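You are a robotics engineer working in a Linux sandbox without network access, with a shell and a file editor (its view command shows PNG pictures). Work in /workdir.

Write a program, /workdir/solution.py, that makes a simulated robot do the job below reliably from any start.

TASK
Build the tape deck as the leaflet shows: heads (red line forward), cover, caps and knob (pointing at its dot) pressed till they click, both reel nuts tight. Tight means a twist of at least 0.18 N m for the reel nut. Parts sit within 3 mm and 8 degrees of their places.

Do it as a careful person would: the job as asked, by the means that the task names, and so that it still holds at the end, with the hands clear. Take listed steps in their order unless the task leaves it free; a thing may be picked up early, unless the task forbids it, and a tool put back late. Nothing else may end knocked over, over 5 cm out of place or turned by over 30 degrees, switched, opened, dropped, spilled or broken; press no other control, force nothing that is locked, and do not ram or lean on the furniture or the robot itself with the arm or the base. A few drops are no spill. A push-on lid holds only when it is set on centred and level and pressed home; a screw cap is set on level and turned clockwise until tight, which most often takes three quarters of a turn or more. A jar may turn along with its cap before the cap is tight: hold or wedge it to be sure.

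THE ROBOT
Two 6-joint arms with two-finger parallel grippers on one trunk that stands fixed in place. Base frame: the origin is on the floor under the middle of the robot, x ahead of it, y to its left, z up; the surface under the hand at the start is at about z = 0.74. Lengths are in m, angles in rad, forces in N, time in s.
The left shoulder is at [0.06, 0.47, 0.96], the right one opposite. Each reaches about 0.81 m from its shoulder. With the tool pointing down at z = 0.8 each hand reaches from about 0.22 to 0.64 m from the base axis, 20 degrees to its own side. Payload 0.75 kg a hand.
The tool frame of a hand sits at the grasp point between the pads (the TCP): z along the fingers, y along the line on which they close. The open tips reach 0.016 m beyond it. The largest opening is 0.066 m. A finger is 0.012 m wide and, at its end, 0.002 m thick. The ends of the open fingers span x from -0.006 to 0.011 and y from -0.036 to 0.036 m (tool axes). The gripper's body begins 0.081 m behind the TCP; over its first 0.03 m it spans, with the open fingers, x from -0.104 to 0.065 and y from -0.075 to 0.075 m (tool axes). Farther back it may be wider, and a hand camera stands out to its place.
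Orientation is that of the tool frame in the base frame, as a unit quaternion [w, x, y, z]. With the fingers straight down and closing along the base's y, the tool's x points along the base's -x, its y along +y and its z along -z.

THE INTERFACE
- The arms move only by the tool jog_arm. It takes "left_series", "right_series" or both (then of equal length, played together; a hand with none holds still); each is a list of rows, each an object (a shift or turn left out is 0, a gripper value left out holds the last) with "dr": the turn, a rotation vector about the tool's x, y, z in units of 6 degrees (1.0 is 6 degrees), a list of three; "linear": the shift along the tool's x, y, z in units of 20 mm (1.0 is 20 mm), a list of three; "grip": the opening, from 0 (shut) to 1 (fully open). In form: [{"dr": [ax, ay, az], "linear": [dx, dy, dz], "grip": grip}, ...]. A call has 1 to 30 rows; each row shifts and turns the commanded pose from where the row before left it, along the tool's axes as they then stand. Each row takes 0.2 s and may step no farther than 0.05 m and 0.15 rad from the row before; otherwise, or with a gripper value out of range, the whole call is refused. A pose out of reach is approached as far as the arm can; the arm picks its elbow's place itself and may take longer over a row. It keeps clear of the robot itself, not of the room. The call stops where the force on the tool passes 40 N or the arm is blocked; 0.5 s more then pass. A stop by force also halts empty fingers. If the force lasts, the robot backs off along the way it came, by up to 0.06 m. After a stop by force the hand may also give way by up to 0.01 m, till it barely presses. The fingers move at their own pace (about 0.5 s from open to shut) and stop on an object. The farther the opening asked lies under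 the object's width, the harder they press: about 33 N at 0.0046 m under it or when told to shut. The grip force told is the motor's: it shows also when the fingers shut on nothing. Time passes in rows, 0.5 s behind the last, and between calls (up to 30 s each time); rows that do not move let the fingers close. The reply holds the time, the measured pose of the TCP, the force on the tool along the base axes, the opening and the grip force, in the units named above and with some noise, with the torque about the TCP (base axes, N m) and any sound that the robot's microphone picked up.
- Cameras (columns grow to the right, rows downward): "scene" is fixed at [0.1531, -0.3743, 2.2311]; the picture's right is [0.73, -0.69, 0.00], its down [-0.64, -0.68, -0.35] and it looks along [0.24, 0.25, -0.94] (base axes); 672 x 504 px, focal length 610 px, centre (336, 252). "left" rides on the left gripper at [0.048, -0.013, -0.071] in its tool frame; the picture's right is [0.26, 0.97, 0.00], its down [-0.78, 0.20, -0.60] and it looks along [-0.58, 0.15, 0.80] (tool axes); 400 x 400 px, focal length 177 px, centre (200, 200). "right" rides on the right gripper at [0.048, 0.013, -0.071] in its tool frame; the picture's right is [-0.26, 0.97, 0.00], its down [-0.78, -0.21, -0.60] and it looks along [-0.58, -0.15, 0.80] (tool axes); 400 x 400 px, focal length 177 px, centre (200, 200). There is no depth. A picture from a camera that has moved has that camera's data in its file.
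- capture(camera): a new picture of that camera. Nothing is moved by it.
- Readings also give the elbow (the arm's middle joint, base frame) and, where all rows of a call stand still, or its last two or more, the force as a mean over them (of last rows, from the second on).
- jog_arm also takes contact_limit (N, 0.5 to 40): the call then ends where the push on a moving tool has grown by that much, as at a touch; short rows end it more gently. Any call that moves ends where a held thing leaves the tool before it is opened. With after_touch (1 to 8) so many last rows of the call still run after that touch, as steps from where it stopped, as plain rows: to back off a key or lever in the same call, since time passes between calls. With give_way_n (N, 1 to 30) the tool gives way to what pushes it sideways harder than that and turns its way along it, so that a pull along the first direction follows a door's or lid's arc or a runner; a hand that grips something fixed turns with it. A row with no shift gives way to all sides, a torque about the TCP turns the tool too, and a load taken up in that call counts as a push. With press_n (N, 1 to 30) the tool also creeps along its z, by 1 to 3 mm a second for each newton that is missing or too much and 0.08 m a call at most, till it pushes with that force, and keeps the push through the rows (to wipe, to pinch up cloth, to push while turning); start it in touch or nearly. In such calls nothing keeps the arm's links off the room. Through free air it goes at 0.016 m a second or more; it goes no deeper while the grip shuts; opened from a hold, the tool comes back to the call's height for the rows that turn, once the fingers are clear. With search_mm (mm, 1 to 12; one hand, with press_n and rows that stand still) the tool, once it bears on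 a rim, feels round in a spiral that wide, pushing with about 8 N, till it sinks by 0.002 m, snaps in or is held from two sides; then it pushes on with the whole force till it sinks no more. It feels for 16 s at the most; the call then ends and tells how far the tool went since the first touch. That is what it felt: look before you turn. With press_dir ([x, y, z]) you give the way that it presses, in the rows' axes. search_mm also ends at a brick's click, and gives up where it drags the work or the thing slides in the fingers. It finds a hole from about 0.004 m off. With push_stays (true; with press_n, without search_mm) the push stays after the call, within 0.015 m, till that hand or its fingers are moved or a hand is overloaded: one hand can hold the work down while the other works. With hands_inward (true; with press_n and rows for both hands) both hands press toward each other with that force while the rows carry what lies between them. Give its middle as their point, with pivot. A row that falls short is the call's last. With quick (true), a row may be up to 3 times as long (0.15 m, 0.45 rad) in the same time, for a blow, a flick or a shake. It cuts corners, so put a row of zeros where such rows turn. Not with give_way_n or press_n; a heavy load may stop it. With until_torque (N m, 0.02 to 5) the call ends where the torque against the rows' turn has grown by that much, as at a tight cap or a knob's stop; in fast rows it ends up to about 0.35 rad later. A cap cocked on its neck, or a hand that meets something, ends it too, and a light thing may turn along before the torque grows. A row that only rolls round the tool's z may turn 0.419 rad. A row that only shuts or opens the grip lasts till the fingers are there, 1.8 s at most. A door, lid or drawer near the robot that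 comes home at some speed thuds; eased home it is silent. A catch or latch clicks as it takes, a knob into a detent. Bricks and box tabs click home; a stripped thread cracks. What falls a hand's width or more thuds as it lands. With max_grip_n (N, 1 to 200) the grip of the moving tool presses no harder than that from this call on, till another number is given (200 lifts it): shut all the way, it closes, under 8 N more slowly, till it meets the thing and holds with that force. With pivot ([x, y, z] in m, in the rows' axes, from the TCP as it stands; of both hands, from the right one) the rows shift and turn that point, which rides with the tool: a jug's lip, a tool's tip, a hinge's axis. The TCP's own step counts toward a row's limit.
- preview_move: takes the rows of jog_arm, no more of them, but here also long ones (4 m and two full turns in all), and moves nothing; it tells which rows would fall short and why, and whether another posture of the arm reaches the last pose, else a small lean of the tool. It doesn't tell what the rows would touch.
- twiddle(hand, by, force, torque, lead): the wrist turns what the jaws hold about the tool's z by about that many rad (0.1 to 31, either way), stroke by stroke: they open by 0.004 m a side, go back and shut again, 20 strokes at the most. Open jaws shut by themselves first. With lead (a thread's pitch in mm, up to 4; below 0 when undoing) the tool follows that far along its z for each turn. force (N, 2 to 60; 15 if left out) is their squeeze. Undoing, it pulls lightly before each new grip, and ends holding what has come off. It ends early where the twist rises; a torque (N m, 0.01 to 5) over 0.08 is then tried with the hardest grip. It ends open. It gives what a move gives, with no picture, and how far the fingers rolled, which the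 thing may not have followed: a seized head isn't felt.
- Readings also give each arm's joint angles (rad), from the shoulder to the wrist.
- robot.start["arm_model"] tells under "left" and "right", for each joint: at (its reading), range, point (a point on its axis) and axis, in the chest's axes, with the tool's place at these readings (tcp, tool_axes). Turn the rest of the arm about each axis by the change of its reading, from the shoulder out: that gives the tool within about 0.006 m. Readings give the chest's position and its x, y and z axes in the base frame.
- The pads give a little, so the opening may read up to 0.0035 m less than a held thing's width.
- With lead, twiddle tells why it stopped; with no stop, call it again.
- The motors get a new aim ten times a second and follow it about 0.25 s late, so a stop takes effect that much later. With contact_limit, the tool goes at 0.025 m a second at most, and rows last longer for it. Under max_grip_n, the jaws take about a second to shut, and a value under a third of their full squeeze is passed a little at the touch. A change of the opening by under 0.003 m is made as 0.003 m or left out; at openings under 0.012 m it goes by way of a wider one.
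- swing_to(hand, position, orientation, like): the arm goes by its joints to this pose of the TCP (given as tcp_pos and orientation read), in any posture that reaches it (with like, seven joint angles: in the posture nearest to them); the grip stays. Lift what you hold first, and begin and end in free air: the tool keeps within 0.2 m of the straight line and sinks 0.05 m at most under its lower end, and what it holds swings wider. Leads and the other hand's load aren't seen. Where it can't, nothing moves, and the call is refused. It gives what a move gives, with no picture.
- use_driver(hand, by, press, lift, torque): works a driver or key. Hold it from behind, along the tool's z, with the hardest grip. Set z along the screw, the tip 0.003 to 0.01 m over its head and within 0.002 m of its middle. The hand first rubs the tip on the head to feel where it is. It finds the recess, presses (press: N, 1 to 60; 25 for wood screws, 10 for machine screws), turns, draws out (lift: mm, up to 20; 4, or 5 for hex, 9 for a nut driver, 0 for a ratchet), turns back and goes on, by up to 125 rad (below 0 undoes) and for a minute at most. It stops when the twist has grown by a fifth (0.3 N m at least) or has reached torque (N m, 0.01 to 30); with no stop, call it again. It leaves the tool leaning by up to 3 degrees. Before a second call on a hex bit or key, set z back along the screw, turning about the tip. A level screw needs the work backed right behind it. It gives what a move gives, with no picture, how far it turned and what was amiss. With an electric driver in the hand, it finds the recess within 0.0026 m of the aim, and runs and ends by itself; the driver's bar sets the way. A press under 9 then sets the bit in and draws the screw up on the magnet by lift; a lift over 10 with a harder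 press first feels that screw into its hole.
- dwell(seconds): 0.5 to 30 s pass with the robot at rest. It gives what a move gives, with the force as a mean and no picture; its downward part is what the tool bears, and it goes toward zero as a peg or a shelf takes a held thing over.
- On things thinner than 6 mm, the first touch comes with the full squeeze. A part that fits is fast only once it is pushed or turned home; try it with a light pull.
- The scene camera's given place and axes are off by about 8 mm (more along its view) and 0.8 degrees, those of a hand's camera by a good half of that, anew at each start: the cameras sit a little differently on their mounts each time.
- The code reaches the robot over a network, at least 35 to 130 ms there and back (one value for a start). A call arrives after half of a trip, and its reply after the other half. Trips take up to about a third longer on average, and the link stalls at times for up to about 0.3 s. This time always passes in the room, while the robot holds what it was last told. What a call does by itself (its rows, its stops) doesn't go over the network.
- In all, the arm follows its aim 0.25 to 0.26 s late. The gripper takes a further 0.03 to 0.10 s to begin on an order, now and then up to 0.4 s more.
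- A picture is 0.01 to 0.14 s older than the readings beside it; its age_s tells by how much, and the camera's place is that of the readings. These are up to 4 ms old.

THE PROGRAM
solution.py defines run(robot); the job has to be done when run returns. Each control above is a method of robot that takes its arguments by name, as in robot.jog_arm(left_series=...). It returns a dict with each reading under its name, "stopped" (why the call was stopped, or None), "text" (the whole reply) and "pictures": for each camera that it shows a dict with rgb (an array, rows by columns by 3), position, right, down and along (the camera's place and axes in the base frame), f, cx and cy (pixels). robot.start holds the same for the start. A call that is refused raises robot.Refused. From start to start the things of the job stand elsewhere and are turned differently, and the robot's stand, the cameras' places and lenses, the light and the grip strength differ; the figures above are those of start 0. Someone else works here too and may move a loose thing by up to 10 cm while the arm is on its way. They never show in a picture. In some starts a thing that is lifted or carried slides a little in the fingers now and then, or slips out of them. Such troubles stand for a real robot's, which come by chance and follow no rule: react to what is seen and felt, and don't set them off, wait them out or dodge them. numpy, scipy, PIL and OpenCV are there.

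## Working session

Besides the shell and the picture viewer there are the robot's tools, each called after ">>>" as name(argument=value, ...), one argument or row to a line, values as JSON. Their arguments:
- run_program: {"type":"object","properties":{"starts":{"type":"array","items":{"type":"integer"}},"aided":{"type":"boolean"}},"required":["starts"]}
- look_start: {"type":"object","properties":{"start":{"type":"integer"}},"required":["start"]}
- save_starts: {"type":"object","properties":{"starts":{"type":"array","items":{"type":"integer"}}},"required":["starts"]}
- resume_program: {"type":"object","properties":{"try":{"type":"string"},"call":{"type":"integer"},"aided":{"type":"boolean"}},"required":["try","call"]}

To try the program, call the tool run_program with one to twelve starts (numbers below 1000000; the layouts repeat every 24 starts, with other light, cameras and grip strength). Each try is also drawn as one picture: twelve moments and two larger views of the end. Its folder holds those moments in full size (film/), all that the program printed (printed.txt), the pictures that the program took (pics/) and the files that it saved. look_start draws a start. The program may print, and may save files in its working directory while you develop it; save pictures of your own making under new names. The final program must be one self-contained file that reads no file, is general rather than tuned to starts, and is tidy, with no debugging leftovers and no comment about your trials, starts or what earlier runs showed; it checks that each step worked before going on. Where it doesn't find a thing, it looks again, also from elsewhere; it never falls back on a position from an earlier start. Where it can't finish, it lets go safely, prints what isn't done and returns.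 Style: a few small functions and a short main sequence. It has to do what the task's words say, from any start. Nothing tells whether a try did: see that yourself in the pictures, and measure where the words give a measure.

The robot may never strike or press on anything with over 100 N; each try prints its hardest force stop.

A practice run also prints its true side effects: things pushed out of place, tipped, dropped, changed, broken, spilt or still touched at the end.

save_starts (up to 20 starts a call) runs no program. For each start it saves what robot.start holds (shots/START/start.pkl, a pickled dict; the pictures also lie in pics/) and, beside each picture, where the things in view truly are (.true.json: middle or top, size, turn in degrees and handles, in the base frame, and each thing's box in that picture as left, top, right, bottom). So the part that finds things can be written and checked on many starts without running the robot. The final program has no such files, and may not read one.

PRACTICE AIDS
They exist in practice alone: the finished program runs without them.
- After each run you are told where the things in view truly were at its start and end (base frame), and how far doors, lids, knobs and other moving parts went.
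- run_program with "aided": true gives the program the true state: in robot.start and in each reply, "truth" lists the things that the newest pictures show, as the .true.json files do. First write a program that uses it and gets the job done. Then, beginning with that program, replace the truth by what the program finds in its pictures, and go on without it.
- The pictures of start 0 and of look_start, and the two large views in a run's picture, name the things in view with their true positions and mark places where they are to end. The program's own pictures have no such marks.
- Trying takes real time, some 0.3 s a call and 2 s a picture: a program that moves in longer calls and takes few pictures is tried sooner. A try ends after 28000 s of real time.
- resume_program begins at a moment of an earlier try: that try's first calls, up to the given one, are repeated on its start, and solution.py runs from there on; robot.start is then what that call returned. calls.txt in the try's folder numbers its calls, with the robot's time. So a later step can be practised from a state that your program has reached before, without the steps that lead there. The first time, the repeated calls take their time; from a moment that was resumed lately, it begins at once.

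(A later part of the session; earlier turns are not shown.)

View /workdir/runs/003_start1/pics/000_scene.png

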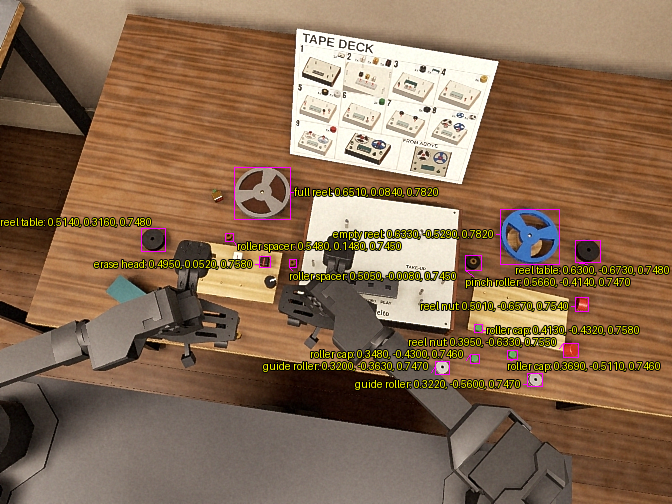

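View /tmp/m1.png

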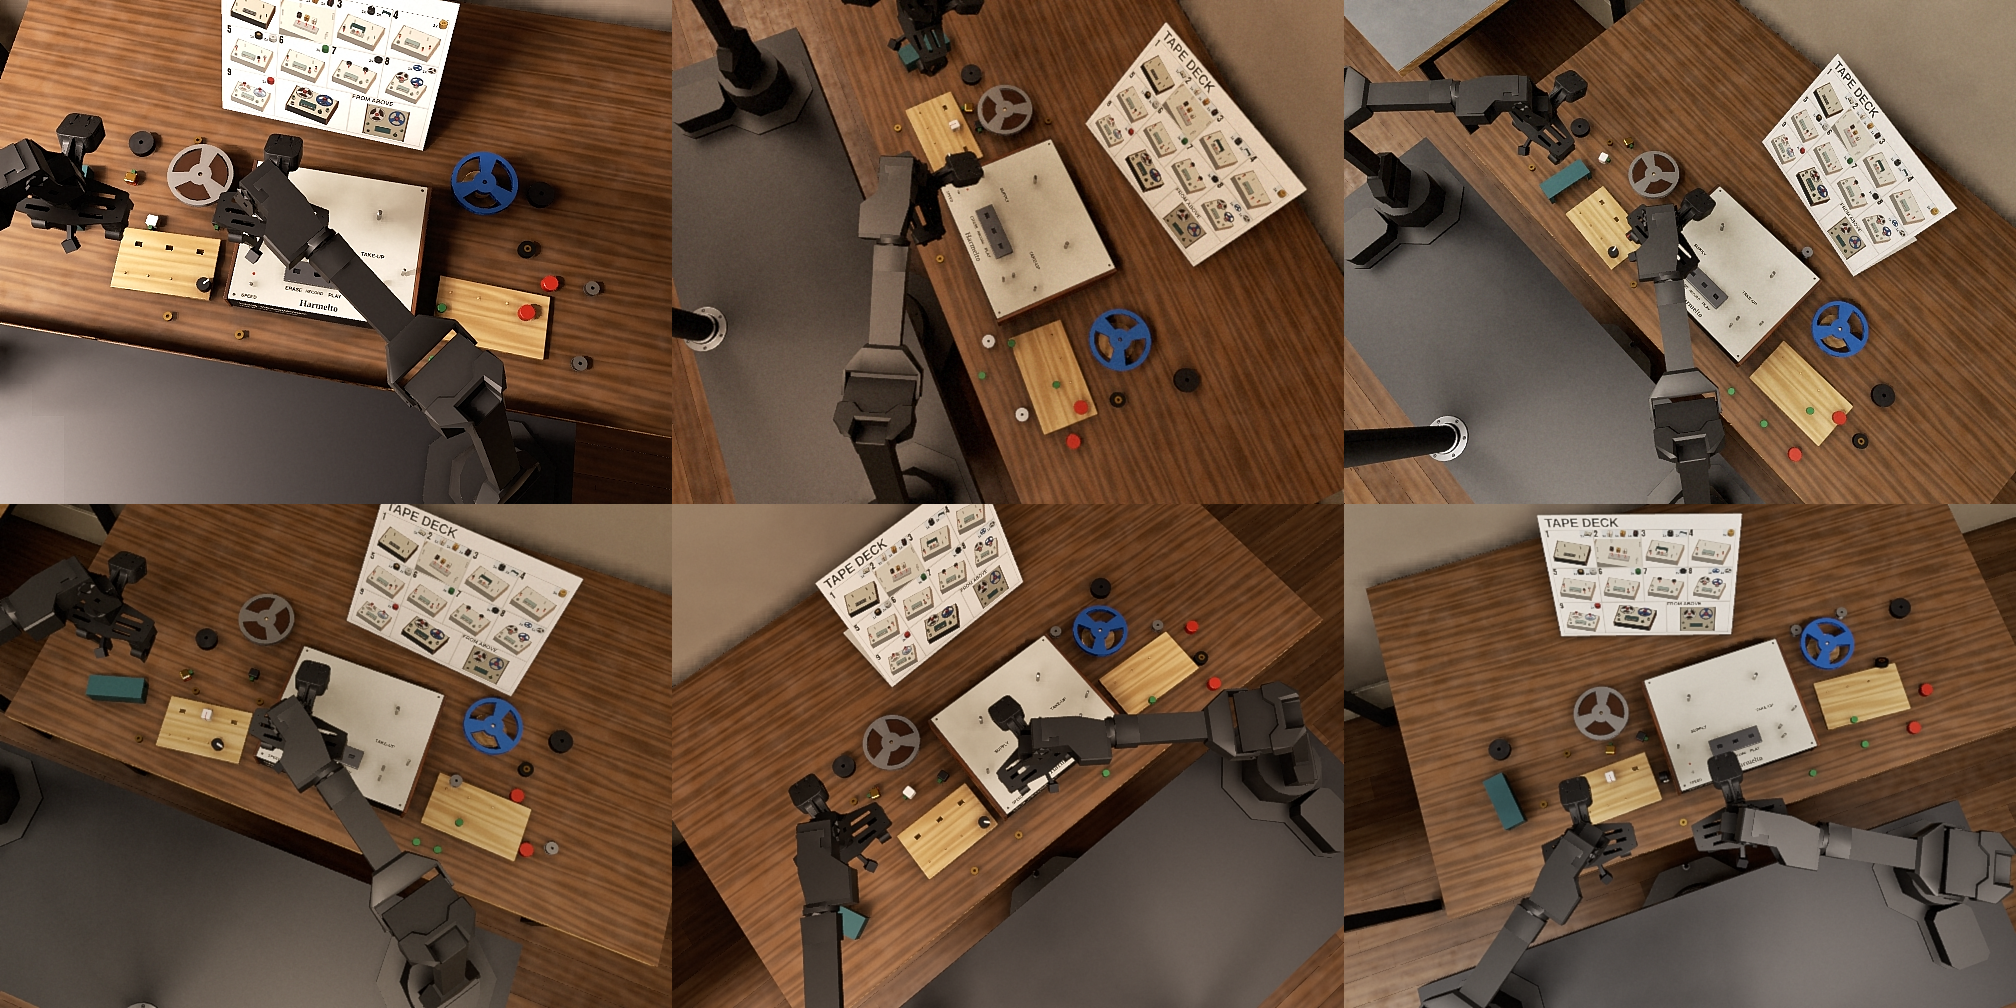

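View /tmp/m2.png

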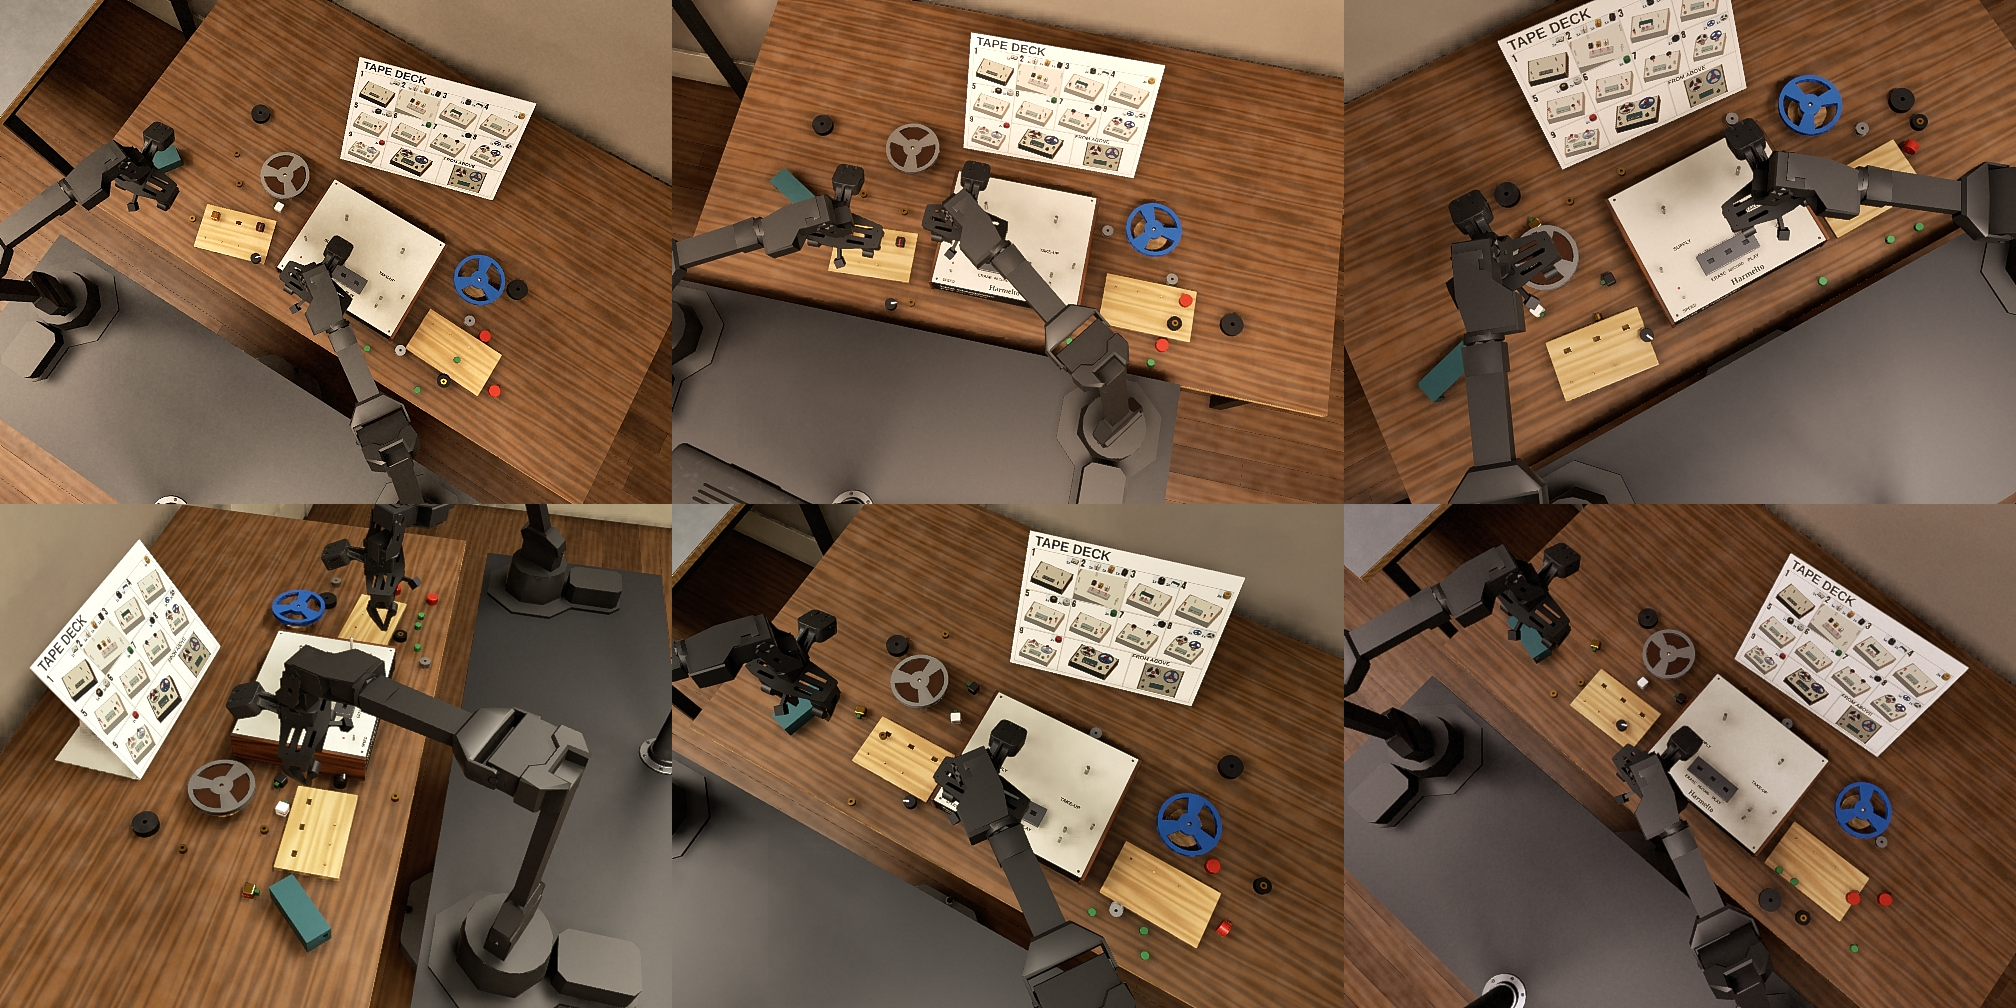

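View /tmp/m3.png

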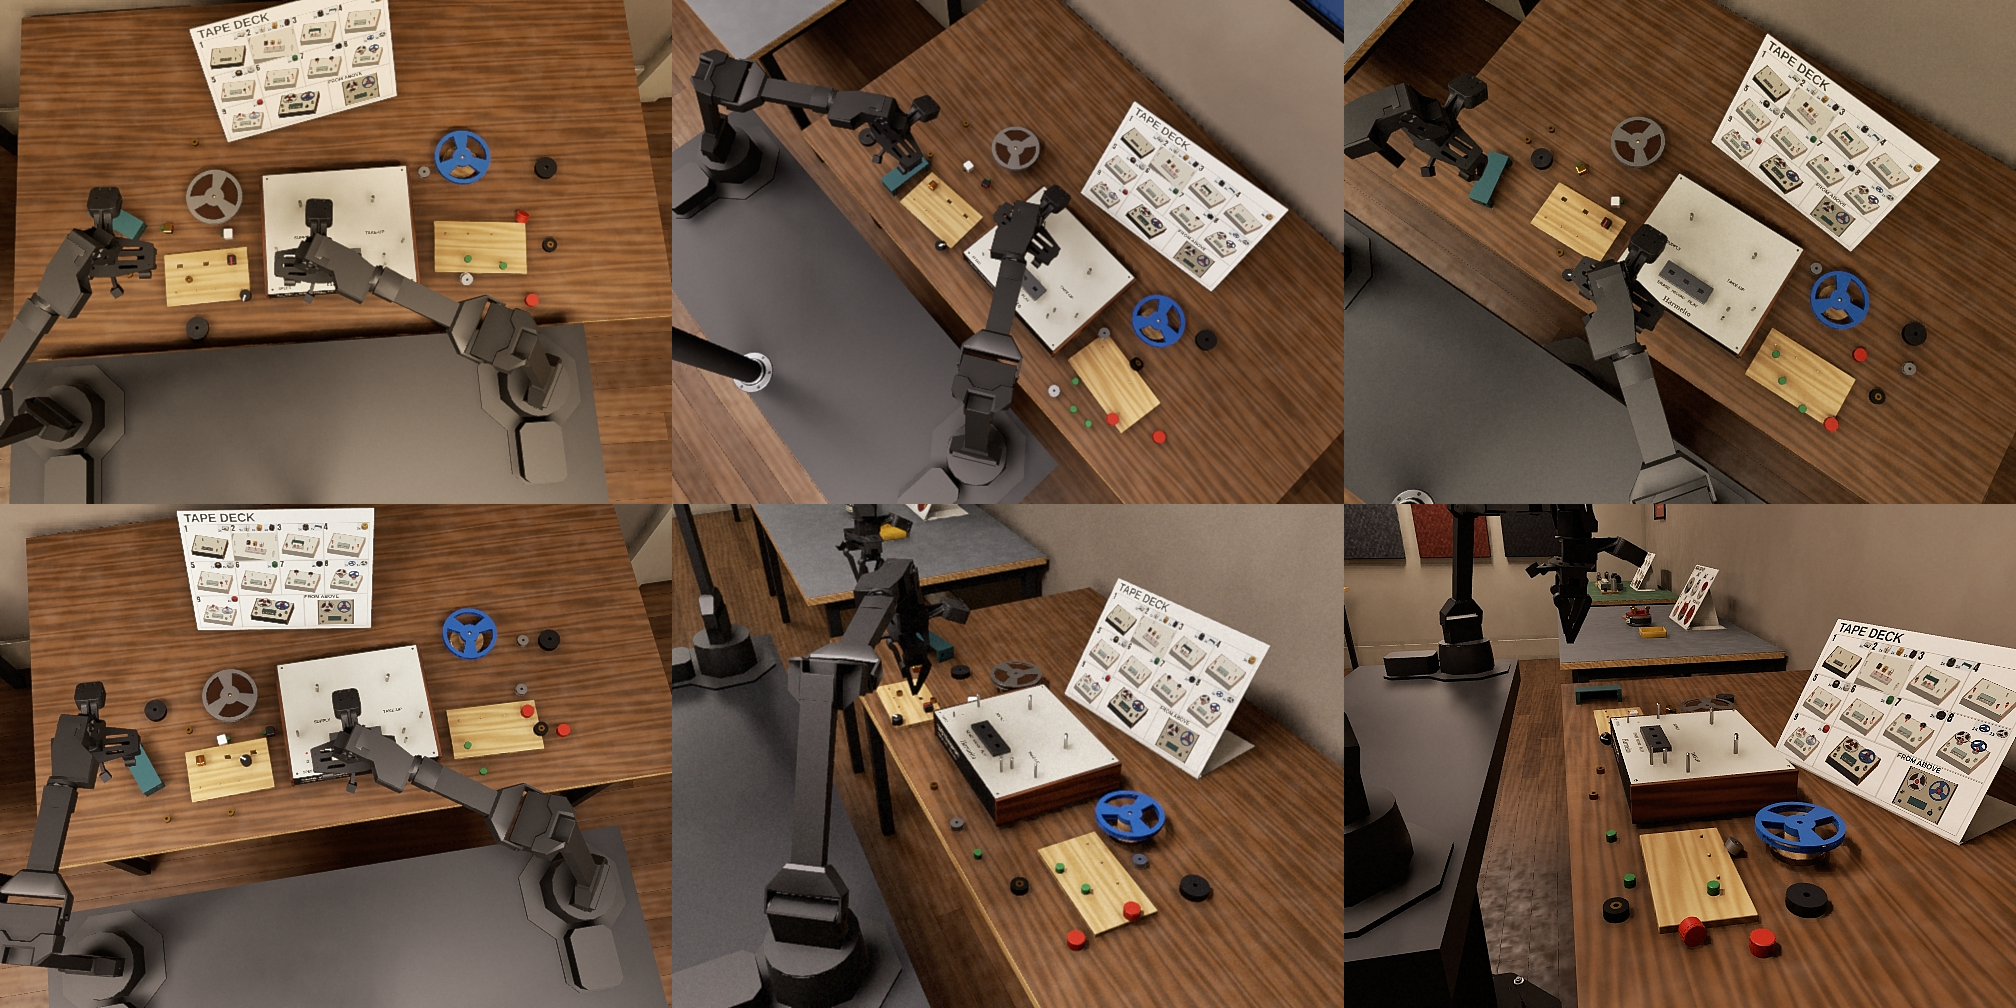

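```bash
mkdir -p /workdir/dev && cd /workdir && cat > solution.py <<'EOF'
import numpy as np, pickle, time
from scipy.spatial.transform import Rotation as Rot

def pose(r, h):
    q = r[h + '_orientation']
    return np.array(r[h + '_tcp_pos']), Rot.from_quat([q[1], q[2], q[3], q[0]]).as_matrix()

def run(robot):
    print([a for a in dir(robot) if not a.startswith('_')])
    s = robot.start
    print(s.keys())
    print(s.get('truth'))
    def show(tag, r):
        p, R = pose(r, 'right')
        print(tag, r['clock'], p, r['right_orientation'], r['right_force'], r['right_joint angles'], r['stopped'], list(r['pictures']))
    show('s', s)
    r = robot.jog_arm(right_series=[{}]); show('z', r); print(r['text']); print({k: v for k, v in r.items() if k not in ('text', 'pictures', 'truth')})
    for i in range(3):
        r = robot.jog_arm(right_series=[{}]); show('z', r)
    for i in range(8):
        r = robot.jog_arm(right_series=[{'linear': [0.025, 0, 0]}]); show('x+.5', r)
    for i in range(8):
        r = robot.jog_arm(right_series=[{'linear': [0, 0.025, 0]}]); show('y+.5', r)
    for i in range(8):
        r = robot.jog_arm(right_series=[{'linear': [0, 0, 0.025]}]); show('z+.5', r)
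    for i in range(8):
        r = robot.jog_arm(right_series=[{'linear': [0, 0, -0.025]}]); show('z-.5', r)
    r = robot.preview_move(right_series=[{'linear': [-15, 0, 0]}]); print(r)
    r = robot.capture(camera='right'); print(r.keys(), r['text'])
    r = robot.dwell(seconds=1); print(r['text'])
EOF
```

```text
(no output)
```

>>> run_program(
  starts=[0],
  aided=true,
)

```text
start 0: the program ran to its end; ended at 31 s after 39 calls; force stops 0; side effects: none; picture: runs/004_start0/film.png
truly, at the start (base frame, m): reel table middle [0.741, 0.374, 0.748], turned -113.0 degrees; full reel middle [0.616, 0.223, 0.782], turned -111.0 degrees; reel table middle [0.706, -0.46, 0.748], turned 24.0 degrees; empty reel middle [0.657, -0.338, 0.782], turned -74.0 degrees; roller spacer middle [0.42, 0.411, 0.745], turned 127.0 degrees; guide roller middle [0.515, -0.505, 0.747], turned 16.0 degrees; roller spacer middle [0.323, 0.211, 0.745], turned 29.0 degrees; guide roller middle [0.621, -0.542, 0.747], turned 34.0 degrees; roller spacer middle [0.354, -0.005, 0.745], turned -122.0 degrees; pinch roller middle [0.335, -0.172, 0.747], turned 154.0 degrees; reel nut middle [0.34, -0.444, 0.749], turned 143.0 degrees; reel nut middle [0.455, -0.489, 0.749], turned -178.0 degrees; roller cap middle [0.362, -0.257, 0.746], turned -94.0 degrees; roller cap middle [0.431, -0.342, 0.758], turned 74.0 degrees; roller cap middle [0.336, -0.38, 0.746], turned -114.0 degrees; erase head middle [0.523, 0.152, 0.75], turned -35.0 degrees
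truly, at the end (base frame, m): reel table middle [0.741, 0.374, 0.748], turned -113.0 degrees; full reel middle [0.616, 0.223, 0.782], turned -111.0 degrees; reel table middle [0.706, -0.46, 0.748], turned 24.0 degrees; empty reel middle [0.657, -0.338, 0.782], turned -74.0 degrees; roller spacer middle [0.42, 0.411, 0.745], turned 127.0 degrees; guide roller middle [0.515, -0.505, 0.747], turned 16.0 degrees; roller spacer middle [0.323, 0.211, 0.745], turned 29.0 degrees; guide roller middle [0.621, -0.542, 0.747], turned 34.0 degrees; roller spacer middle [0.354, -0.005, 0.745], turned -122.0 degrees; pinch roller middle [0.335, -0.172, 0.747], turned 154.0 degrees; reel nut middle [0.34, -0.444, 0.749], turned 143.0 degrees; reel nut middle [0.455, -0.489, 0.749], turned -178.0 degrees; roller cap middle [0.362, -0.257, 0.746], turned -94.0 degrees; roller cap middle [0.431, -0.342, 0.758], turned 74.0 degrees; roller cap middle [0.336, -0.38, 0.746], turned -114.0 degrees; erase head middle [0.523, 0.152, 0.75], turned -35.0 degrees
127.0, 'tilt': 0, 'foot_top_z': [0.74, 0.75]}, {'name': 'guide roller', 'centre': [0.515, -0.505, 0.747], 'size': [0.026, 0.026, 0.014], 'yaw': 16.0, 'tilt': 0, 'foot_top_z': [0.74, 0.754]}, {'name': 'roller spacer', 'centre': [0.323, 0.211, 0.745], 'size': [0.016, 0.016, 0.01], 'yaw': 29.0, 'tilt': 0, 'foot_top_z': [0.74, 0.75]}, {'name': 'guide roller', 'centre': [0.621, -0.542, 0.747], 'size': [0.026, 0.026, 0.014], 'yaw': 34.0, 'tilt': 0, 'foot_top_z': [0.74, 0.754]}, {'name': 'roller spacer', 'centre': [0.354, -0.005, 0.745], 'size': [0.016, 0.016, 0.01], 'yaw': -122.0, 'tilt': 0, 'foot_top_z': [0.74, 0.75]}, {'name': 'pinch roller', 'centre': [0.335, -0.172, 0.747], 'size': [0.032, 0.032, 0.014], 'yaw': 154.0, 'tilt': 0, 'foot_top_z':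 [0.74, 0.754]}, {'name': 'reel nut', 'centre': [0.34, -0.444, 0.749], 'size': [0.028, 0.028, 0.018], 'yaw': 143.0, 'tilt': 0, 'foot_top_z': [0.74, 0.758]}, {'name': 'reel nut', 'centre': [0.455, -0.489, 0.749], 'size': [0.028, 0.028, 0.018], 'yaw': -178.0, 'tilt': 0, 'foot_top_z': [0.74, 0.758]}, {'name': 'roller cap', 'centre': [0.362, -0.257, 0.746], 'size': [0.016, 0.016, 0.013], 'yaw': -94.0, 'tilt': 0, 'foot_top_z': [0.74, 0.753]}, {'name': 'roller cap', 'centre': [0.431, -0.342, 0.758], 'size': [0.016, 0.016, 0.013], 'yaw': 74.0, 'tilt': 0, 'foot_top_z': [0.752, 0.765]}, {'name': 'roller cap', 'centre': [0.336, -0.38, 0.746], 'size': [0.016, 0.016, 0.013], 'yaw': -114.0, 'tilt': 0, 'foot_top_z': [0.74, 0.753]}, {'name': 'erase head', 'centre': [0.523, 0.152, 0.75], 'size': [0.02, 0.022, 0.028], 'yaw': -35.0, 'tilt': 90, 'foot_top_z': [0.74, 0.76]}], 'pictures': {}}
dict_keys(['stopped', 'text', 'taken', 'truth', 'pictures']) taken
clock: 30.8
left_tcp_pos: [0.3846, 0.2635, 1.0675]
left_orientation: [-0.01, 0.002, 1.0, 0.005]
left_force: [0.2, 0.4, -0.7]
left_mean force: [0.0, -0.09, 0.01]
left_ft_torque: [0.02, -0.02, 0.0]
left_gripper_width: 0.0659
left_grip_force: 0.1
left_joint angles: [0.564, 0.101, 0.0, 1.419, 0.003, 1.644, 0.56]
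left_elbow: [0.136, 0.422, 1.252]
right_tcp_pos: [0.3448, -0.0359, 0.9818]
right_orientation: [-0.007, -0.004, 1.0, -0.011]
right_force: [-2.0, -3.0, -1.0]
right_mean force: [-1.84, -3.12, -1.06]
right_ft_torque: [0.04, 0.02, -0.01]
right_gripper_width: 0.0659
right_grip_force: 0.1
right_joint angles: [0.99, 0.63, 0.0, 0.892, 0.0, 1.646, 0.983]
right_elbow: [0.183, -0.282, 1.1669]
chest position: [0.0002, -0.0001, 0.96]
chest axes: [[1.0, 0.0, 0.0], [0.0, 1.0, 0.0], [0.0, 0.0, 1.0]]
```

```bash
cd /workdir/runs/004_start0; ls -R . | head -40; cut -c1-260 printed.txt | head -80; head -5 calls.txt
```

```text
.:
calls.txt
film
film.png
pics
printed.txt
solution.py

./film:
00_0s.png
01_6s.png
02_6s.png
03_11s.png
04_11s.png
05_17s.png
06_17s.png
07_23s.png
08_23s.png
09_28s.png
10_28s.png
11_31s.png

./pics:
000_left.json
000_left.png
000_right.json
000_right.png
000_scene.json
000_scene.png
043_right.json
043_right.png
['Refused', 'start']
dict_keys(['stopped', 'text', 'clock', 'left_tcp_pos', 'left_orientation', 'left_force', 'left_ft_torque', 'left_gripper_width', 'left_grip_force', 'left_joint angles', 'left_elbow', 'right_tcp_pos', 'right_orientation', 'right_force', 'right_ft_torque', 'righ
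[{'name': 'reel table', 'centre': [0.741, 0.374, 0.748], 'size': [0.05, 0.05, 0.016], 'yaw': -113.0, 'tilt': 0, 'foot_top_z': [0.74, 0.756]}, {'name': 'full reel', 'centre': [0.616, 0.223, 0.782], 'size': [0.127, 0.127, 0.012], 'yaw': -111.0, 'tilt': 0, 'foot_
s 0.0 [ 0.3489 -0.0382  0.9819] [-0.007, -0.003, 1.0, -0.011] [-0.1, -0.5, 0.1] [0.981, 0.63, 0.0, 0.894, 0.0, 1.644, 0.974] None ['scene', 'right', 'left']
z 0.8 [ 0.3485 -0.0378  0.9819] [-0.008, -0.003, 1.0, -0.01] [0.4, -1.0, -1.2] [0.981, 0.63, 0.0, 0.894, 0.003, 1.644, 0.974] None []
clock: 0.8
left_tcp_pos: [0.3843, 0.2639, 1.0672]
left_orientation: [-0.01, 0.002, 1.0, 0.005]
left_force: [-1.4, 1.1, -0.4]
left_mean force: [-1.17, 0.62, -0.73]
left_ft_torque: [-0.01, -0.04, 0.02]
left_gripper_width: 0.0659
left_grip_force: 0.0
left_joint angles: [0.565, 0.099, 0.0, 1.422, 0.002, 1.642, 0.56]
left_elbow: [0.1349, 0.4219, 1.253]
right_tcp_pos: [0.3485, -0.0378, 0.9819]
right_orientation: [-0.008, -0.003, 1.0, -0.01]
right_force: [0.4, -1.0, -1.2]
right_mean force: [-0.48, -0.59, -0.26]
right_ft_torque: [0.02, -0.03, -0.04]
right_gripper_width: 0.0659
right_grip_force: 0.0
right_joint angles: [0.981, 0.63, 0.0, 0.894, 0.003, 1.644, 0.974]
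right_elbow: [0.1849, -0.283, 1.1671]
right joints allow a turn about the tool's z of: [2.094, -4.014]
chest position: [0.0002, -0.0001, 0.96]
chest axes: [[1.0, 0.0, 0.0], [0.0, 1.0, 0.0], [0.0, 0.0, 1.0]]
{'stopped': None, 'clock': 0.8, 'left_tcp_pos': [0.3843, 0.2639, 1.0672], 'left_orientation': [-0.01, 0.002, 1.0, 0.005], 'left_force': [-1.4, 1.1, -0.4], 'left_mean force': [-1.17, 0.62, -0.73], 'left_ft_torque': [-0.01, -0.04, 0.02], 'left_gripper_width': 0.
z 1.6 [ 0.3486 -0.0378  0.982 ] [-0.008, -0.003, 1.0, -0.01] [-0.9, 0.0, 0.1] [0.981, 0.63, 0.0, 0.892, 0.003, 1.644, 0.974] None []
z 2.4 [ 0.3486 -0.0378  0.982 ] [-0.008, -0.003, 1.0, -0.01] [-1.4, -1.3, -0.1] [0.981, 0.63, 0.0, 0.892, 0.003, 1.644, 0.974] None []
z 3.2 [ 0.3486 -0.0378  0.982 ] [-0.008, -0.003, 1.0, -0.01] [-0.1, -1.2, -0.3] [0.981, 0.63, 0.0, 0.892, 0.003, 1.644, 0.974] None []
x+.5 4.0 [ 0.3486 -0.0378  0.982 ] [-0.008, -0.003, 1.0, -0.01] [0.5, 2.4, 0.7] [0.981, 0.63, 0.0, 0.894, 0.003, 1.644, 0.974] None []
x+.5 4.8 [ 0.3486 -0.0378  0.982 ] [-0.008, -0.003, 1.0, -0.01] [-0.9, 0.2, -0.8] [0.981, 0.63, 0.0, 0.894, 0.003, 1.644, 0.974] None []
x+.5 5.7 [ 0.3486 -0.0378  0.982 ] [-0.008, -0.003, 1.0, -0.01] [0.2, 0.0, 0.2] [0.981, 0.63, 0.0, 0.894, 0.003, 1.644, 0.974] None []
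x+.5 6.5 [ 0.3486 -0.0379  0.982 ] [-0.008, -0.003, 1.0, -0.01] [0.5, 1.0, -0.1] [0.981, 0.63, 0.0, 0.894, 0.003, 1.644, 0.974] None []
x+.5 7.2 [ 0.3485 -0.0379  0.9819] [-0.008, -0.003, 1.0, -0.01] [2.3, 3.0, 1.0] [0.981, 0.63, 0.0, 0.894, 0.003, 1.642, 0.974] None []
x+.5 8.1 [ 0.3484 -0.0379  0.9819] [-0.008, -0.003, 1.0, -0.01] [1.0, 3.0, 0.5] [0.981, 0.63, 0.0, 0.894, 0.003, 1.642, 0.974] None []
x+.5 8.9 [ 0.3484 -0.038   0.9816] [-0.008, -0.003, 1.0, -0.01] [2.4, 3.4, 1.0] [0.981, 0.63, 0.0, 0.895, 0.003, 1.642, 0.974] None []
x+.5 9.7 [ 0.3476 -0.0383  0.979 ] [-0.009, -0.004, 1.0, -0.011] [2.0, 3.7, 1.2] [0.983, 0.628, 0.0, 0.904, 0.003, 1.637, 0.974] None []
y+.5 10.5 [ 0.3476 -0.0382  0.979 ] [-0.009, -0.004, 1.0, -0.011] [2.6, 2.6, 0.9] [0.983, 0.628, 0.0, 0.904, 0.003, 1.637, 0.974] None []
y+.5 11.3 [ 0.3475 -0.0382  0.979 ] [-0.009, -0.004, 1.0, -0.011] [1.6, 2.4, 1.3] [0.983, 0.628, 0.0, 0.904, 0.003, 1.637, 0.974] None []
y+.5 12.1 [ 0.3474 -0.0383  0.979 ] [-0.009, -0.004, 1.0, -0.011] [-0.1, -1.3, -0.9] [0.983, 0.628, 0.0, 0.904, 0.003, 1.637, 0.976] None []
y+.5 12.9 [ 0.3467 -0.0378  0.9793] [-0.009, -0.004, 1.0, -0.011] [0.2, 0.0, 0.4] [0.984, 0.628, 0.0, 0.904, 0.003, 1.637, 0.977] None []
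y+.5 13.7 [ 0.3463 -0.0382  0.9795] [-0.01, -0.004, 1.0, -0.012] [-0.7, -2.1, -1.4] [0.984, 0.628, 0.0, 0.904, 0.003, 1.641, 0.977] None []
y+.5 14.5 [ 0.3463 -0.0381  0.9797] [-0.01, -0.004, 1.0, -0.012] [-1.8, -2.9, -0.5] [0.984, 0.628, 0.0, 0.902, 0.003, 1.642, 0.977] None []
y+.5 15.3 [ 0.3463 -0.0382  0.98  ] [-0.01, -0.004, 1.0, -0.012] [-2.5, -2.4, -0.3] [0.984, 0.628, 0.0, 0.902, 0.003, 1.642, 0.977] None []
y+.5 16.1 [ 0.3463 -0.0381  0.9801] [-0.01, -0.004, 1.0, -0.011] [-1.1, -3.9, -1.2] [0.984, 0.628, 0.0, 0.901, 0.003, 1.642, 0.977] None []
z+.5 16.9 [ 0.3463 -0.038   0.9802] [-0.01, -0.004, 1.0, -0.011] [-1.2, -2.2, -1.4] [0.984, 0.628, 0.0, 0.901, 0.003, 1.642, 0.977] None []
z+.5 17.7 [ 0.346  -0.037   0.9809] [-0.009, -0.003, 1.0, -0.01] [-2.8, -3.1, -1.6] [0.986, 0.63, 0.0, 0.897, 0.003, 1.642, 0.979] None []
z+.5 18.5 [ 0.346  -0.0367  0.9812] [-0.009, -0.003, 1.0, -0.01] [-1.6, -3.9, -0.1] [0.986, 0.63, 0.0, 0.897, 0.003, 1.642, 0.979] None []
z+.5 19.3 [ 0.346  -0.0366  0.9813] [-0.008, -0.003, 1.0, -0.01] [-2.9, -3.8, -0.8] [0.986, 0.63, 0.0, 0.895, 0.003, 1.642, 0.979] None []
z+.5 20.3 [ 0.3467 -0.0359  0.9813] [-0.006, -0.003, 1.0, -0.009] [-0.5, -0.6, -0.8] [0.986, 0.63, 0.0, 0.895, 0.002, 1.637, 0.981] None []
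z+.5 21.1 [ 0.3463 -0.0356  0.9813] [-0.006, -0.004, 1.0, -0.009] [-0.4, -2.1, 0.0] [0.988, 0.63, 0.0, 0.895, 0.0, 1.637, 0.981] None []
z+.5 21.9 [ 0.3464 -0.0354  0.9813] [-0.005, -0.004, 1.0, -0.009] [-0.7, -0.5, 0.8] [0.988, 0.63, 0.0, 0.895, 0.0, 1.637, 0.981] None []
z+.5 22.6 [ 0.3462 -0.0352  0.9814] [-0.005, -0.004, 1.0, -0.009] [-0.1, -0.9, 1.0] [0.988, 0.63, 0.0, 0.895, 0.0, 1.637, 0.981] None []
z-.5 23.4 [ 0.3462 -0.0352  0.9813] [-0.005, -0.004, 1.0, -0.009] [-0.4, -0.5, 0.6] [0.988, 0.63, 0.0, 0.895, 0.0, 1.635, 0.981] None []
z-.5 24.2 [ 0.3461 -0.0352  0.9813] [-0.005, -0.004, 1.0, -0.009] [0.2, 0.4, -0.3] [0.988, 0.63, 0.0, 0.895, 0.0, 1.635, 0.981] None []
z-.5 25.0 [ 0.3461 -0.0352  0.9812] [-0.005, -0.004, 1.0, -0.009] [0.5, 0.0, 0.4] [0.988, 0.63, 0.0, 0.897, 0.0, 1.635, 0.981] None []
z-.5 25.9 [ 0.3458 -0.0351  0.9812] [-0.005, -0.003, 1.0, -0.009] [-1.2, -0.7, -0.3] [0.99, 0.63, 0.0, 0.895, 0.0, 1.637, 0.983] None []
z-.5 26.6 [ 0.3457 -0.035   0.9811] [-0.005, -0.003, 1.0, -0.009] [0.0, -0.6, 0.2] [0.99, 0.63, 0.0, 0.895, 0.0, 1.637, 0.983] None []
z-.5 27.4 [ 0.3455 -0.0354  0.981 ] [-0.006, -0.003, 1.0, -0.01] [-1.0, -0.8, -1.4] [0.99, 0.63, 0.0, 0.895, 0.0, 1.639, 0.983] None []
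z-.5 28.2 [ 0.3455 -0.0354  0.981 ] [-0.006, -0.003, 1.0, -0.01] [-1.0, -0.7, -0.5] [0.99, 0.63, 0.0, 0.895, 0.0, 1.639, 0.983] None []
z-.5 29.0 [ 0.3448 -0.0361  0.9815] [-0.007, -0.004, 1.0, -0.011] [-2.7, -2.9, -1.9] [0.99, 0.63, 0.0, 0.894, 0.0, 1.646, 0.983] None []
{'stopped': None, 'text': 'right hand would fall short: row 1 (row 1: the arm is stretched; short by 0.235 m and 0.0 rad; no clear posture reaches the last pose from here)', 'right hand would fall short': 'row 1 (row 1: the arm is stretched; short by 0.235 m a
dict_keys(['stopped', 'text', 'taken', 'truth', 'pictures']) taken
clock: 30.8
left_tcp_pos: [0.3846, 0.2635, 1.0675]
left_orientation: [-0.01, 0.002, 1.0, 0.005]
left_force: [0.2, 0.4, -0.7]
left_mean force: [0.0, -0.09, 0.01]
left_ft_torque: [0.02, -0.02, 0.0]
left_gripper_width: 0.0659
left_grip_force: 0.1
left_joint angles: [0.564, 0.101, 0.0, 1.419, 0.003, 1.644, 0.56]
left_elbow: [0.136, 0.422, 1.252]
right_tcp_pos: [0.3448, -0.0359, 0.9818]
right_orientation: [-0.007, -0.004, 1.0, -0.011]
right_force: [-2.0, -3.0, -1.0]
right_mean force: [-1.84, -3.12, -1.06]
right_ft_torque: [0.04, 0.02, -0.01]
1 0.8 s jog_arm
2 1.6 s jog_arm
3 2.4 s jog_arm
4 3.2 s jog_arm
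5 4.0 s jog_arm
```

```bash
cd /workdir
cat > dev/kit.py <<'EOF'
import numpy as np, pickle, time
from scipy.spatial.transform import Rotation as Rot
np.set_printoptions(precision=4, suppress=True, linewidth=200)
def rv(v): return Rot.from_rotvec(v).as_matrix()
def lg(R): return Rot.from_matrix(R).as_rotvec()
def unit(v): v = np.asarray(v, float); return v / np.linalg.norm(v)
def pose(r, h):
    q = r[h + '_orientation']
    return np.array(r[h + '_tcp_pos']), Rot.from_quat([q[1], q[2], q[3], q[0]]).as_matrix()
def quat(R):
    q = Rot.from_matrix(R).as_quat(); return [float(q[3]), float(q[0]), float(q[1]), float(q[2])]
DOWN = np.diag([-1., 1, -1])
SH = {'left': np.array([.06, .47, .96]), 'right': np.array([.06, -.47, .96])}
def tool(az, tilt, roll=0):
    """fingers lean outwards along azimuth az by tilt (deg)"""
    return rv([0, 0, np.radians(az)]) @ rv([0, -np.radians(tilt), 0]) @ DOWN @ rv([0, 0, np.radians(roll)])
def azim(h, p): return np.degrees(np.arctan2(p[1] - SH[h][1], p[0] - SH[h][0]))
class Dev:
    def __init__(s, robot):
        s.r = robot; s.last = robot.start; s.log = [('start', {}, robot.start)]
        s.cmd = {h: pose(robot.start, h) for h in SH}
    def call(s, name, **k):
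        r = getattr(s.r, name)(**k); s.log.append((name, k, r))
        if 'clock' in r: s.last = r
        return r
    def pose(s, h): return pose(s.last, h)
    def swing(s, h, p, R, like=None):
        k = dict(hand=h, position=[float(x) for x in p], orientation=quat(R))
        if like is not None: k['like'] = [float(x) for x in like]
        try: r = s.call('swing_to', **k)
        except s.r.Refused as e:
            print('refused', e); return None
        s.cmd[h] = (np.array(p, float), R); return r
    def rows(s, h, p, R=None, step=.02, rstep=.12, n=None):
        p0, R0 = s.cmd[h]; R = R0 if R is None else R; p = np.array(p, float)
        w = lg(R0.T @ R)
        n = n or max(1, int(np.ceil(max(np.linalg.norm(p - p0) / step, np.linalg.norm(w) / rstep))))
        out = []
        for i in range(n):
            Ri = R0 @ rv(w * i / n)
            out.append({'linear': [float(x) for x in Ri.T @ (p - p0) / n / .02], 'dr': [float(x) for x in w / n / np.radians(6)]})
        s.cmd[h] = (p, R)
        return out
    def move(s, h, p, R=None, step=.02, rstep=.12, n=None, **k):
        rows = s.rows(h, p, R, step, rstep, n)
        for i in range(0, len(rows), 30):
            r = s.call('jog_arm', **{h + '_series': rows[i:i + 30]}, **k)
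        return r
    def grip(s, h, w, **k):
        return s.call('jog_arm', **{h + '_series': [{'grip': float(min(1, w / .066))}]}, **k)
    def shot(s, cam, tag=''):
        r = s.call('capture', camera=cam); s.log[-1] = ('capture', {'camera': cam, 'tag': tag, 'state': {k: v for k, v in s.last.items() if k not in ('pictures', 'truth')}}, r)
        return r['pictures'][cam]
    def show(s, h, tag=''):
        r = s.last; p, R = s.pose(h); pc, Rc = s.cmd[h]
        print(tag, 't', r['clock'], 'p', p, 'err', (p - pc) * 1000, 'rot', np.degrees(lg(R @ Rc.T)), 'F', r[h + '_force'], 'w', r[h + '_gripper_width'], 'q', r[h + '_joint angles'], r['stopped'])
    def save(s, name='log.pkl'):
        pickle.dump(s.log, open(name, 'wb'))
EOF
cat > dev/off.py <<'EOF'
import numpy as np, pickle, json, cv2, glob
from PIL import Image
exec(open('/workdir/dev/kit.py').read())
def cam(p): return np.array(p['position']), np.array([p['right'], p['down'], p['along']]).T
def back(p, uv, z):
    c, R = cam(p); d = R @ np.array([(uv[0] - p['cx']) / p['f'], (uv[1] - p['cy']) / p['f'], 1]); return c + d * (z - c[2]) / d[2]
def proj(p, X):
    c, R = cam(p); Y = (np.atleast_2d(X) - c) @ R; return Y[:, :2] / Y[:, 2:] * p['f'] + [p['cx'], p['cy']]
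def start(s): return pickle.load(open(f'/workdir/shots/{s}/start.pkl', 'rb'))
def load(run): return pickle.load(open(glob.glob(f'/workdir/runs/{run:03d}_*/log.pkl')[0], 'rb'))
def shots(log): return [(k.get('tag'), k['camera'], r['pictures'][k['camera']], k.get('state')) for n, k, r in log if n == 'capture']
def montage(ims, cols, name, scale=1):
    ims = [cv2.resize(np.asarray(i), None, fx=scale, fy=scale, interpolation=cv2.INTER_CUBIC) if scale != 1 else np.asarray(i) for i in ims]
    h = max(i.shape[0] for i in ims); w = max(i.shape[1] for i in ims)
    W = np.zeros((h * ((len(ims) + cols - 1) // cols), w * cols, 3), np.uint8)
    for k, i in enumerate(ims): W[k // cols * h:k // cols * h + i.shape[0], k % cols * w:k % cols * w + i.shape[1]] = i
    Image.fromarray(W).save(name)
EOF
python3 -c "
exec(open('dev/off.py').read())
p=start(3)['pictures']['scene']
for uv in [(95,320),(257,205)]: print(back(p,uv,.74))
for uv in [(220,264),(375,268),(376,170),(252,168)]: print(back(p,uv,.80))
print(back(p,(228,297),.74),back(p,(372,300),.74))
print(p['position'])
"
```

```text
[0.7658 0.1546 0.74  ]
[ 0.5511 -0.2192  0.74  ]
[0.5593 0.0587 0.8   ]
[0.282  0.0491 0.8   ]
[ 0.2855 -0.2919  0.8   ]
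[ 0.5686 -0.2799  0.8   ]
[0.5474 0.0806 0.74  ] [0.2843 0.069  0.74  ]
[0.2985 0.7635 1.4162]
```

```bash
cd /workdir && cat dev/kit.py > solution.py && cat >> solution.py <<'EOF'
def run(robot):
    d = Dev(robot)
    try:
        d.swing('left', [.3, .45, 1.05], tool(0, 0))
        h = 'right'
        for tag, p, az, t, roll in [('a', [.42, -.12, 1.02], 40, 10, 0), ('b', [.50, -.05, 1.0], 20, 25, 0), ('c', [.56, -.05, .98], 20, 30, 0),
                              ('d', [.56, -.14, .98], 20, 30, 0), ('e', [.56, .03, .98], 30, 35, 0),
                              ('f', [.42, -.12, .92], 40, 10, 0), ('g', [.42, -.12, .92], 40, 30, 170), ('h', [.36, -.12, .88], 45, 30, 170), ('i', [.38, -.22, .88], 40, 30, 170),
                              ('j', [.34, 0, .88], 55, 30, 170), ('k', [.48, -.2, .90], 35, 30, 170), ('l', [.42, -.12, 1.0], 40, 35, 170)]:
            if d.swing(h, p, tool(az, t, roll)):
                d.show(h, tag); d.shot(h, tag)
        d.shot('scene', 's')
    finally:
        d.save()
EOF
```

```text
(no output)
```

>>> run_program(
  starts=[3],
)

```text
start 3: the program ran to its end; ended at 30 s after 25 calls; force stops 0; side effects: none; picture: runs/005_start3/film.png
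truly, at the start (base frame, m): reel table middle [0.673, 0.21, 0.748], turned 75.0 degrees; full reel middle [0.515, 0.185, 0.782], turned -115.0 degrees; reel table middle [0.617, -0.497, 0.748], turned 166.0 degrees; empty reel middle [0.501, -0.393, 0.782], turned -50.0 degrees; roller spacer middle [0.249, -0.044, 0.745], turned 59.0 degrees; guide roller middle [0.598, -0.195, 0.747], turned -178.0 degrees; roller spacer middle [0.577, 0.33, 0.745], turned 148.0 degrees; guide roller middle [0.265, -0.489, 0.747], turned -5.0 degrees; roller spacer middle [0.267, 0.21, 0.745], turned -16.0 degrees; pinch roller middle [0.411, -0.324, 0.759], turned -116.0 degrees; reel nut middle [0.233, -0.438, 0.749], turned -175.0 degrees; roller cap middle [0.246, -0.295, 0.746], turned 178.0 degrees; roller cap middle [0.306, -0.368, 0.758], turned -115.0 degrees; roller cap middle [0.234, -0.373, 0.746], turned 1.0 degrees; erase head middle [0.439, 0.191, 0.75], turned 33.0 degrees; record head middle [0.378, 0.266, 0.758], turned -88.0 degrees
truly, at the end (base frame, m): reel table middle [0.673, 0.21, 0.748], turned 75.0 degrees; full reel middle [0.515, 0.185, 0.782], turned -115.0 degrees; reel table middle [0.617, -0.497, 0.748], turned 166.0 degrees; empty reel middle [0.501, -0.393, 0.782], turned -50.0 degrees; roller spacer middle [0.249, -0.044, 0.745], turned 59.0 degrees; guide roller middle [0.598, -0.195, 0.747], turned -178.0 degrees; roller spacer middle [0.577, 0.33, 0.745], turned 148.0 degrees; guide roller middle [0.265, -0.489, 0.747], turned -5.0 degrees; roller spacer middle [0.267, 0.21, 0.745], turned -16.0 degrees; reel nut middle [0.233, -0.438, 0.749], turned -175.0 degrees; roller cap middle [0.246, -0.295, 0.746], turned 178.0 degrees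; roller cap middle [0.306, -0.368, 0.758], turned -115.0 degrees; roller cap middle [0.234, -0.373, 0.746], turned 1.0 degrees; erase head middle [0.439, 0.191, 0.75], turned 33.0 degrees; record head middle [0.378, 0.266, 0.758], turned -88.0 degrees; play head middle [0.504, 0.266, 0.75], turned -69.0 degrees
a t 3.2 p [ 0.4155 -0.1211  1.0099] err [ -4.5  -1.1 -10.1] rot [-1.0846  1.061  -0.1255] F [-1.0, -2.5, -0.8] w 0.066 q [0.782, 0.389, 0.0, 1.206, -0.014, 1.4, 0.086] None
b t 4.5 p [ 0.4984 -0.0547  0.9864] err [ -1.6  -4.7 -13.6] rot [-1.6457  1.5196 -0.0145] F [-3.6, -4.0, -1.4] w 0.066 q [0.822, 0.681, 0.0, 0.843, -0.202, 1.271, 0.492] None
c t 5.5 p [ 0.5571 -0.0531  0.9646] err [ -2.9  -3.1 -15.4] rot [-1.1547  1.612  -0.3262] F [-3.4, -3.7, -0.8] w 0.066 q [0.759, 0.841, 0.0, 0.648, -0.213, 1.21, 0.443] None
d t 6.9 p [ 0.5587 -0.1391  0.9579] err [ -1.3   0.9 -22.1] rot [-1.2807  1.8145  0.011 ] F [3.9, 2.6, 0.6] w 0.066 q [0.634, 0.572, 0.0, 1.15, -0.173, 0.96, 0.347] None
refused it found no way there; nothing moved
f t 8.1 p [ 0.4197 -0.121   0.9037] err [ -0.3  -1.  -16.3] rot [-1.487   1.167  -0.1858] F [2.6, 2.0, 0.1] w 0.066 q [0.778, 0.475, 0.0, 1.429, -0.019, 1.098, 0.089] None
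g t 12.3 p [ 0.4209 -0.1235  0.9061] err [  0.9  -3.5 -13.9] rot [-2.5503 -0.1111  1.3256] F [0.8, 2.4, -0.7] w 0.066 q [0.791, 0.297, 0.0, 1.791, 3.021, -0.562, -0.03] None
h t 13.4 p [ 0.3596 -0.1229  0.8679] err [ -0.4  -2.9 -12.1] rot [-1.3447  1.171  -0.16  ] F [1.6, 2.4, -0.8] w 0.066 q [0.88, 0.255, 0.0, 2.007, 3.012, -0.391, 0.03] None
i t 17.5 p [ 0.3762 -0.2196  0.8706] err [-3.8  0.4 -9.4] rot [-0.8839  0.9825  0.5807] F [1.1, 2.1, -0.9] w 0.066 q [0.658, 0.101, 0.0, 2.229, 0.077, 0.311, 2.848] None
j t 21.7 p [ 0.3409 -0.0076  0.8695] err [  0.9  -7.6 -10.5] rot [-1.7057  0.0442 -0.0372] F [-1.3, -0.8, -0.4] w 0.066 q [1.045, 0.471, 0.0, 1.646, 3.03, -0.531, -0.01] None
k t 25.8 p [ 0.4765 -0.1986  0.8859] err [ -3.5   1.4 -14.1] rot [-0.8607  1.6088  0.6824] F [2.8, 1.9, -1.1] w 0.066 q [0.565, 0.323, 0.0, 1.826, 0.061, 0.503, 2.864] None
l t 30.0 p [ 0.4221 -0.1272  0.9803] err [  2.1  -7.2 -19.7] rot [-2.9516  0.966  -0.3742] F [0.0, -0.7, -2.0] w 0.066 q [0.789, 0.166, 0.0, 1.735, 3.021, -0.682, -0.017] None
```

```bash
cd /workdir && python3 -c "
exec(open('dev/off.py').read())
S=shots(load(5))
montage([s[2]['rgb'][::-1,::-1] for s in S[:4]],2,'/tmp/a.png',2)
montage([s[2]['rgb'] for s in S[5:11]],3,'/tmp/b.png',1.6)
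"
```

```text
(no output)
```

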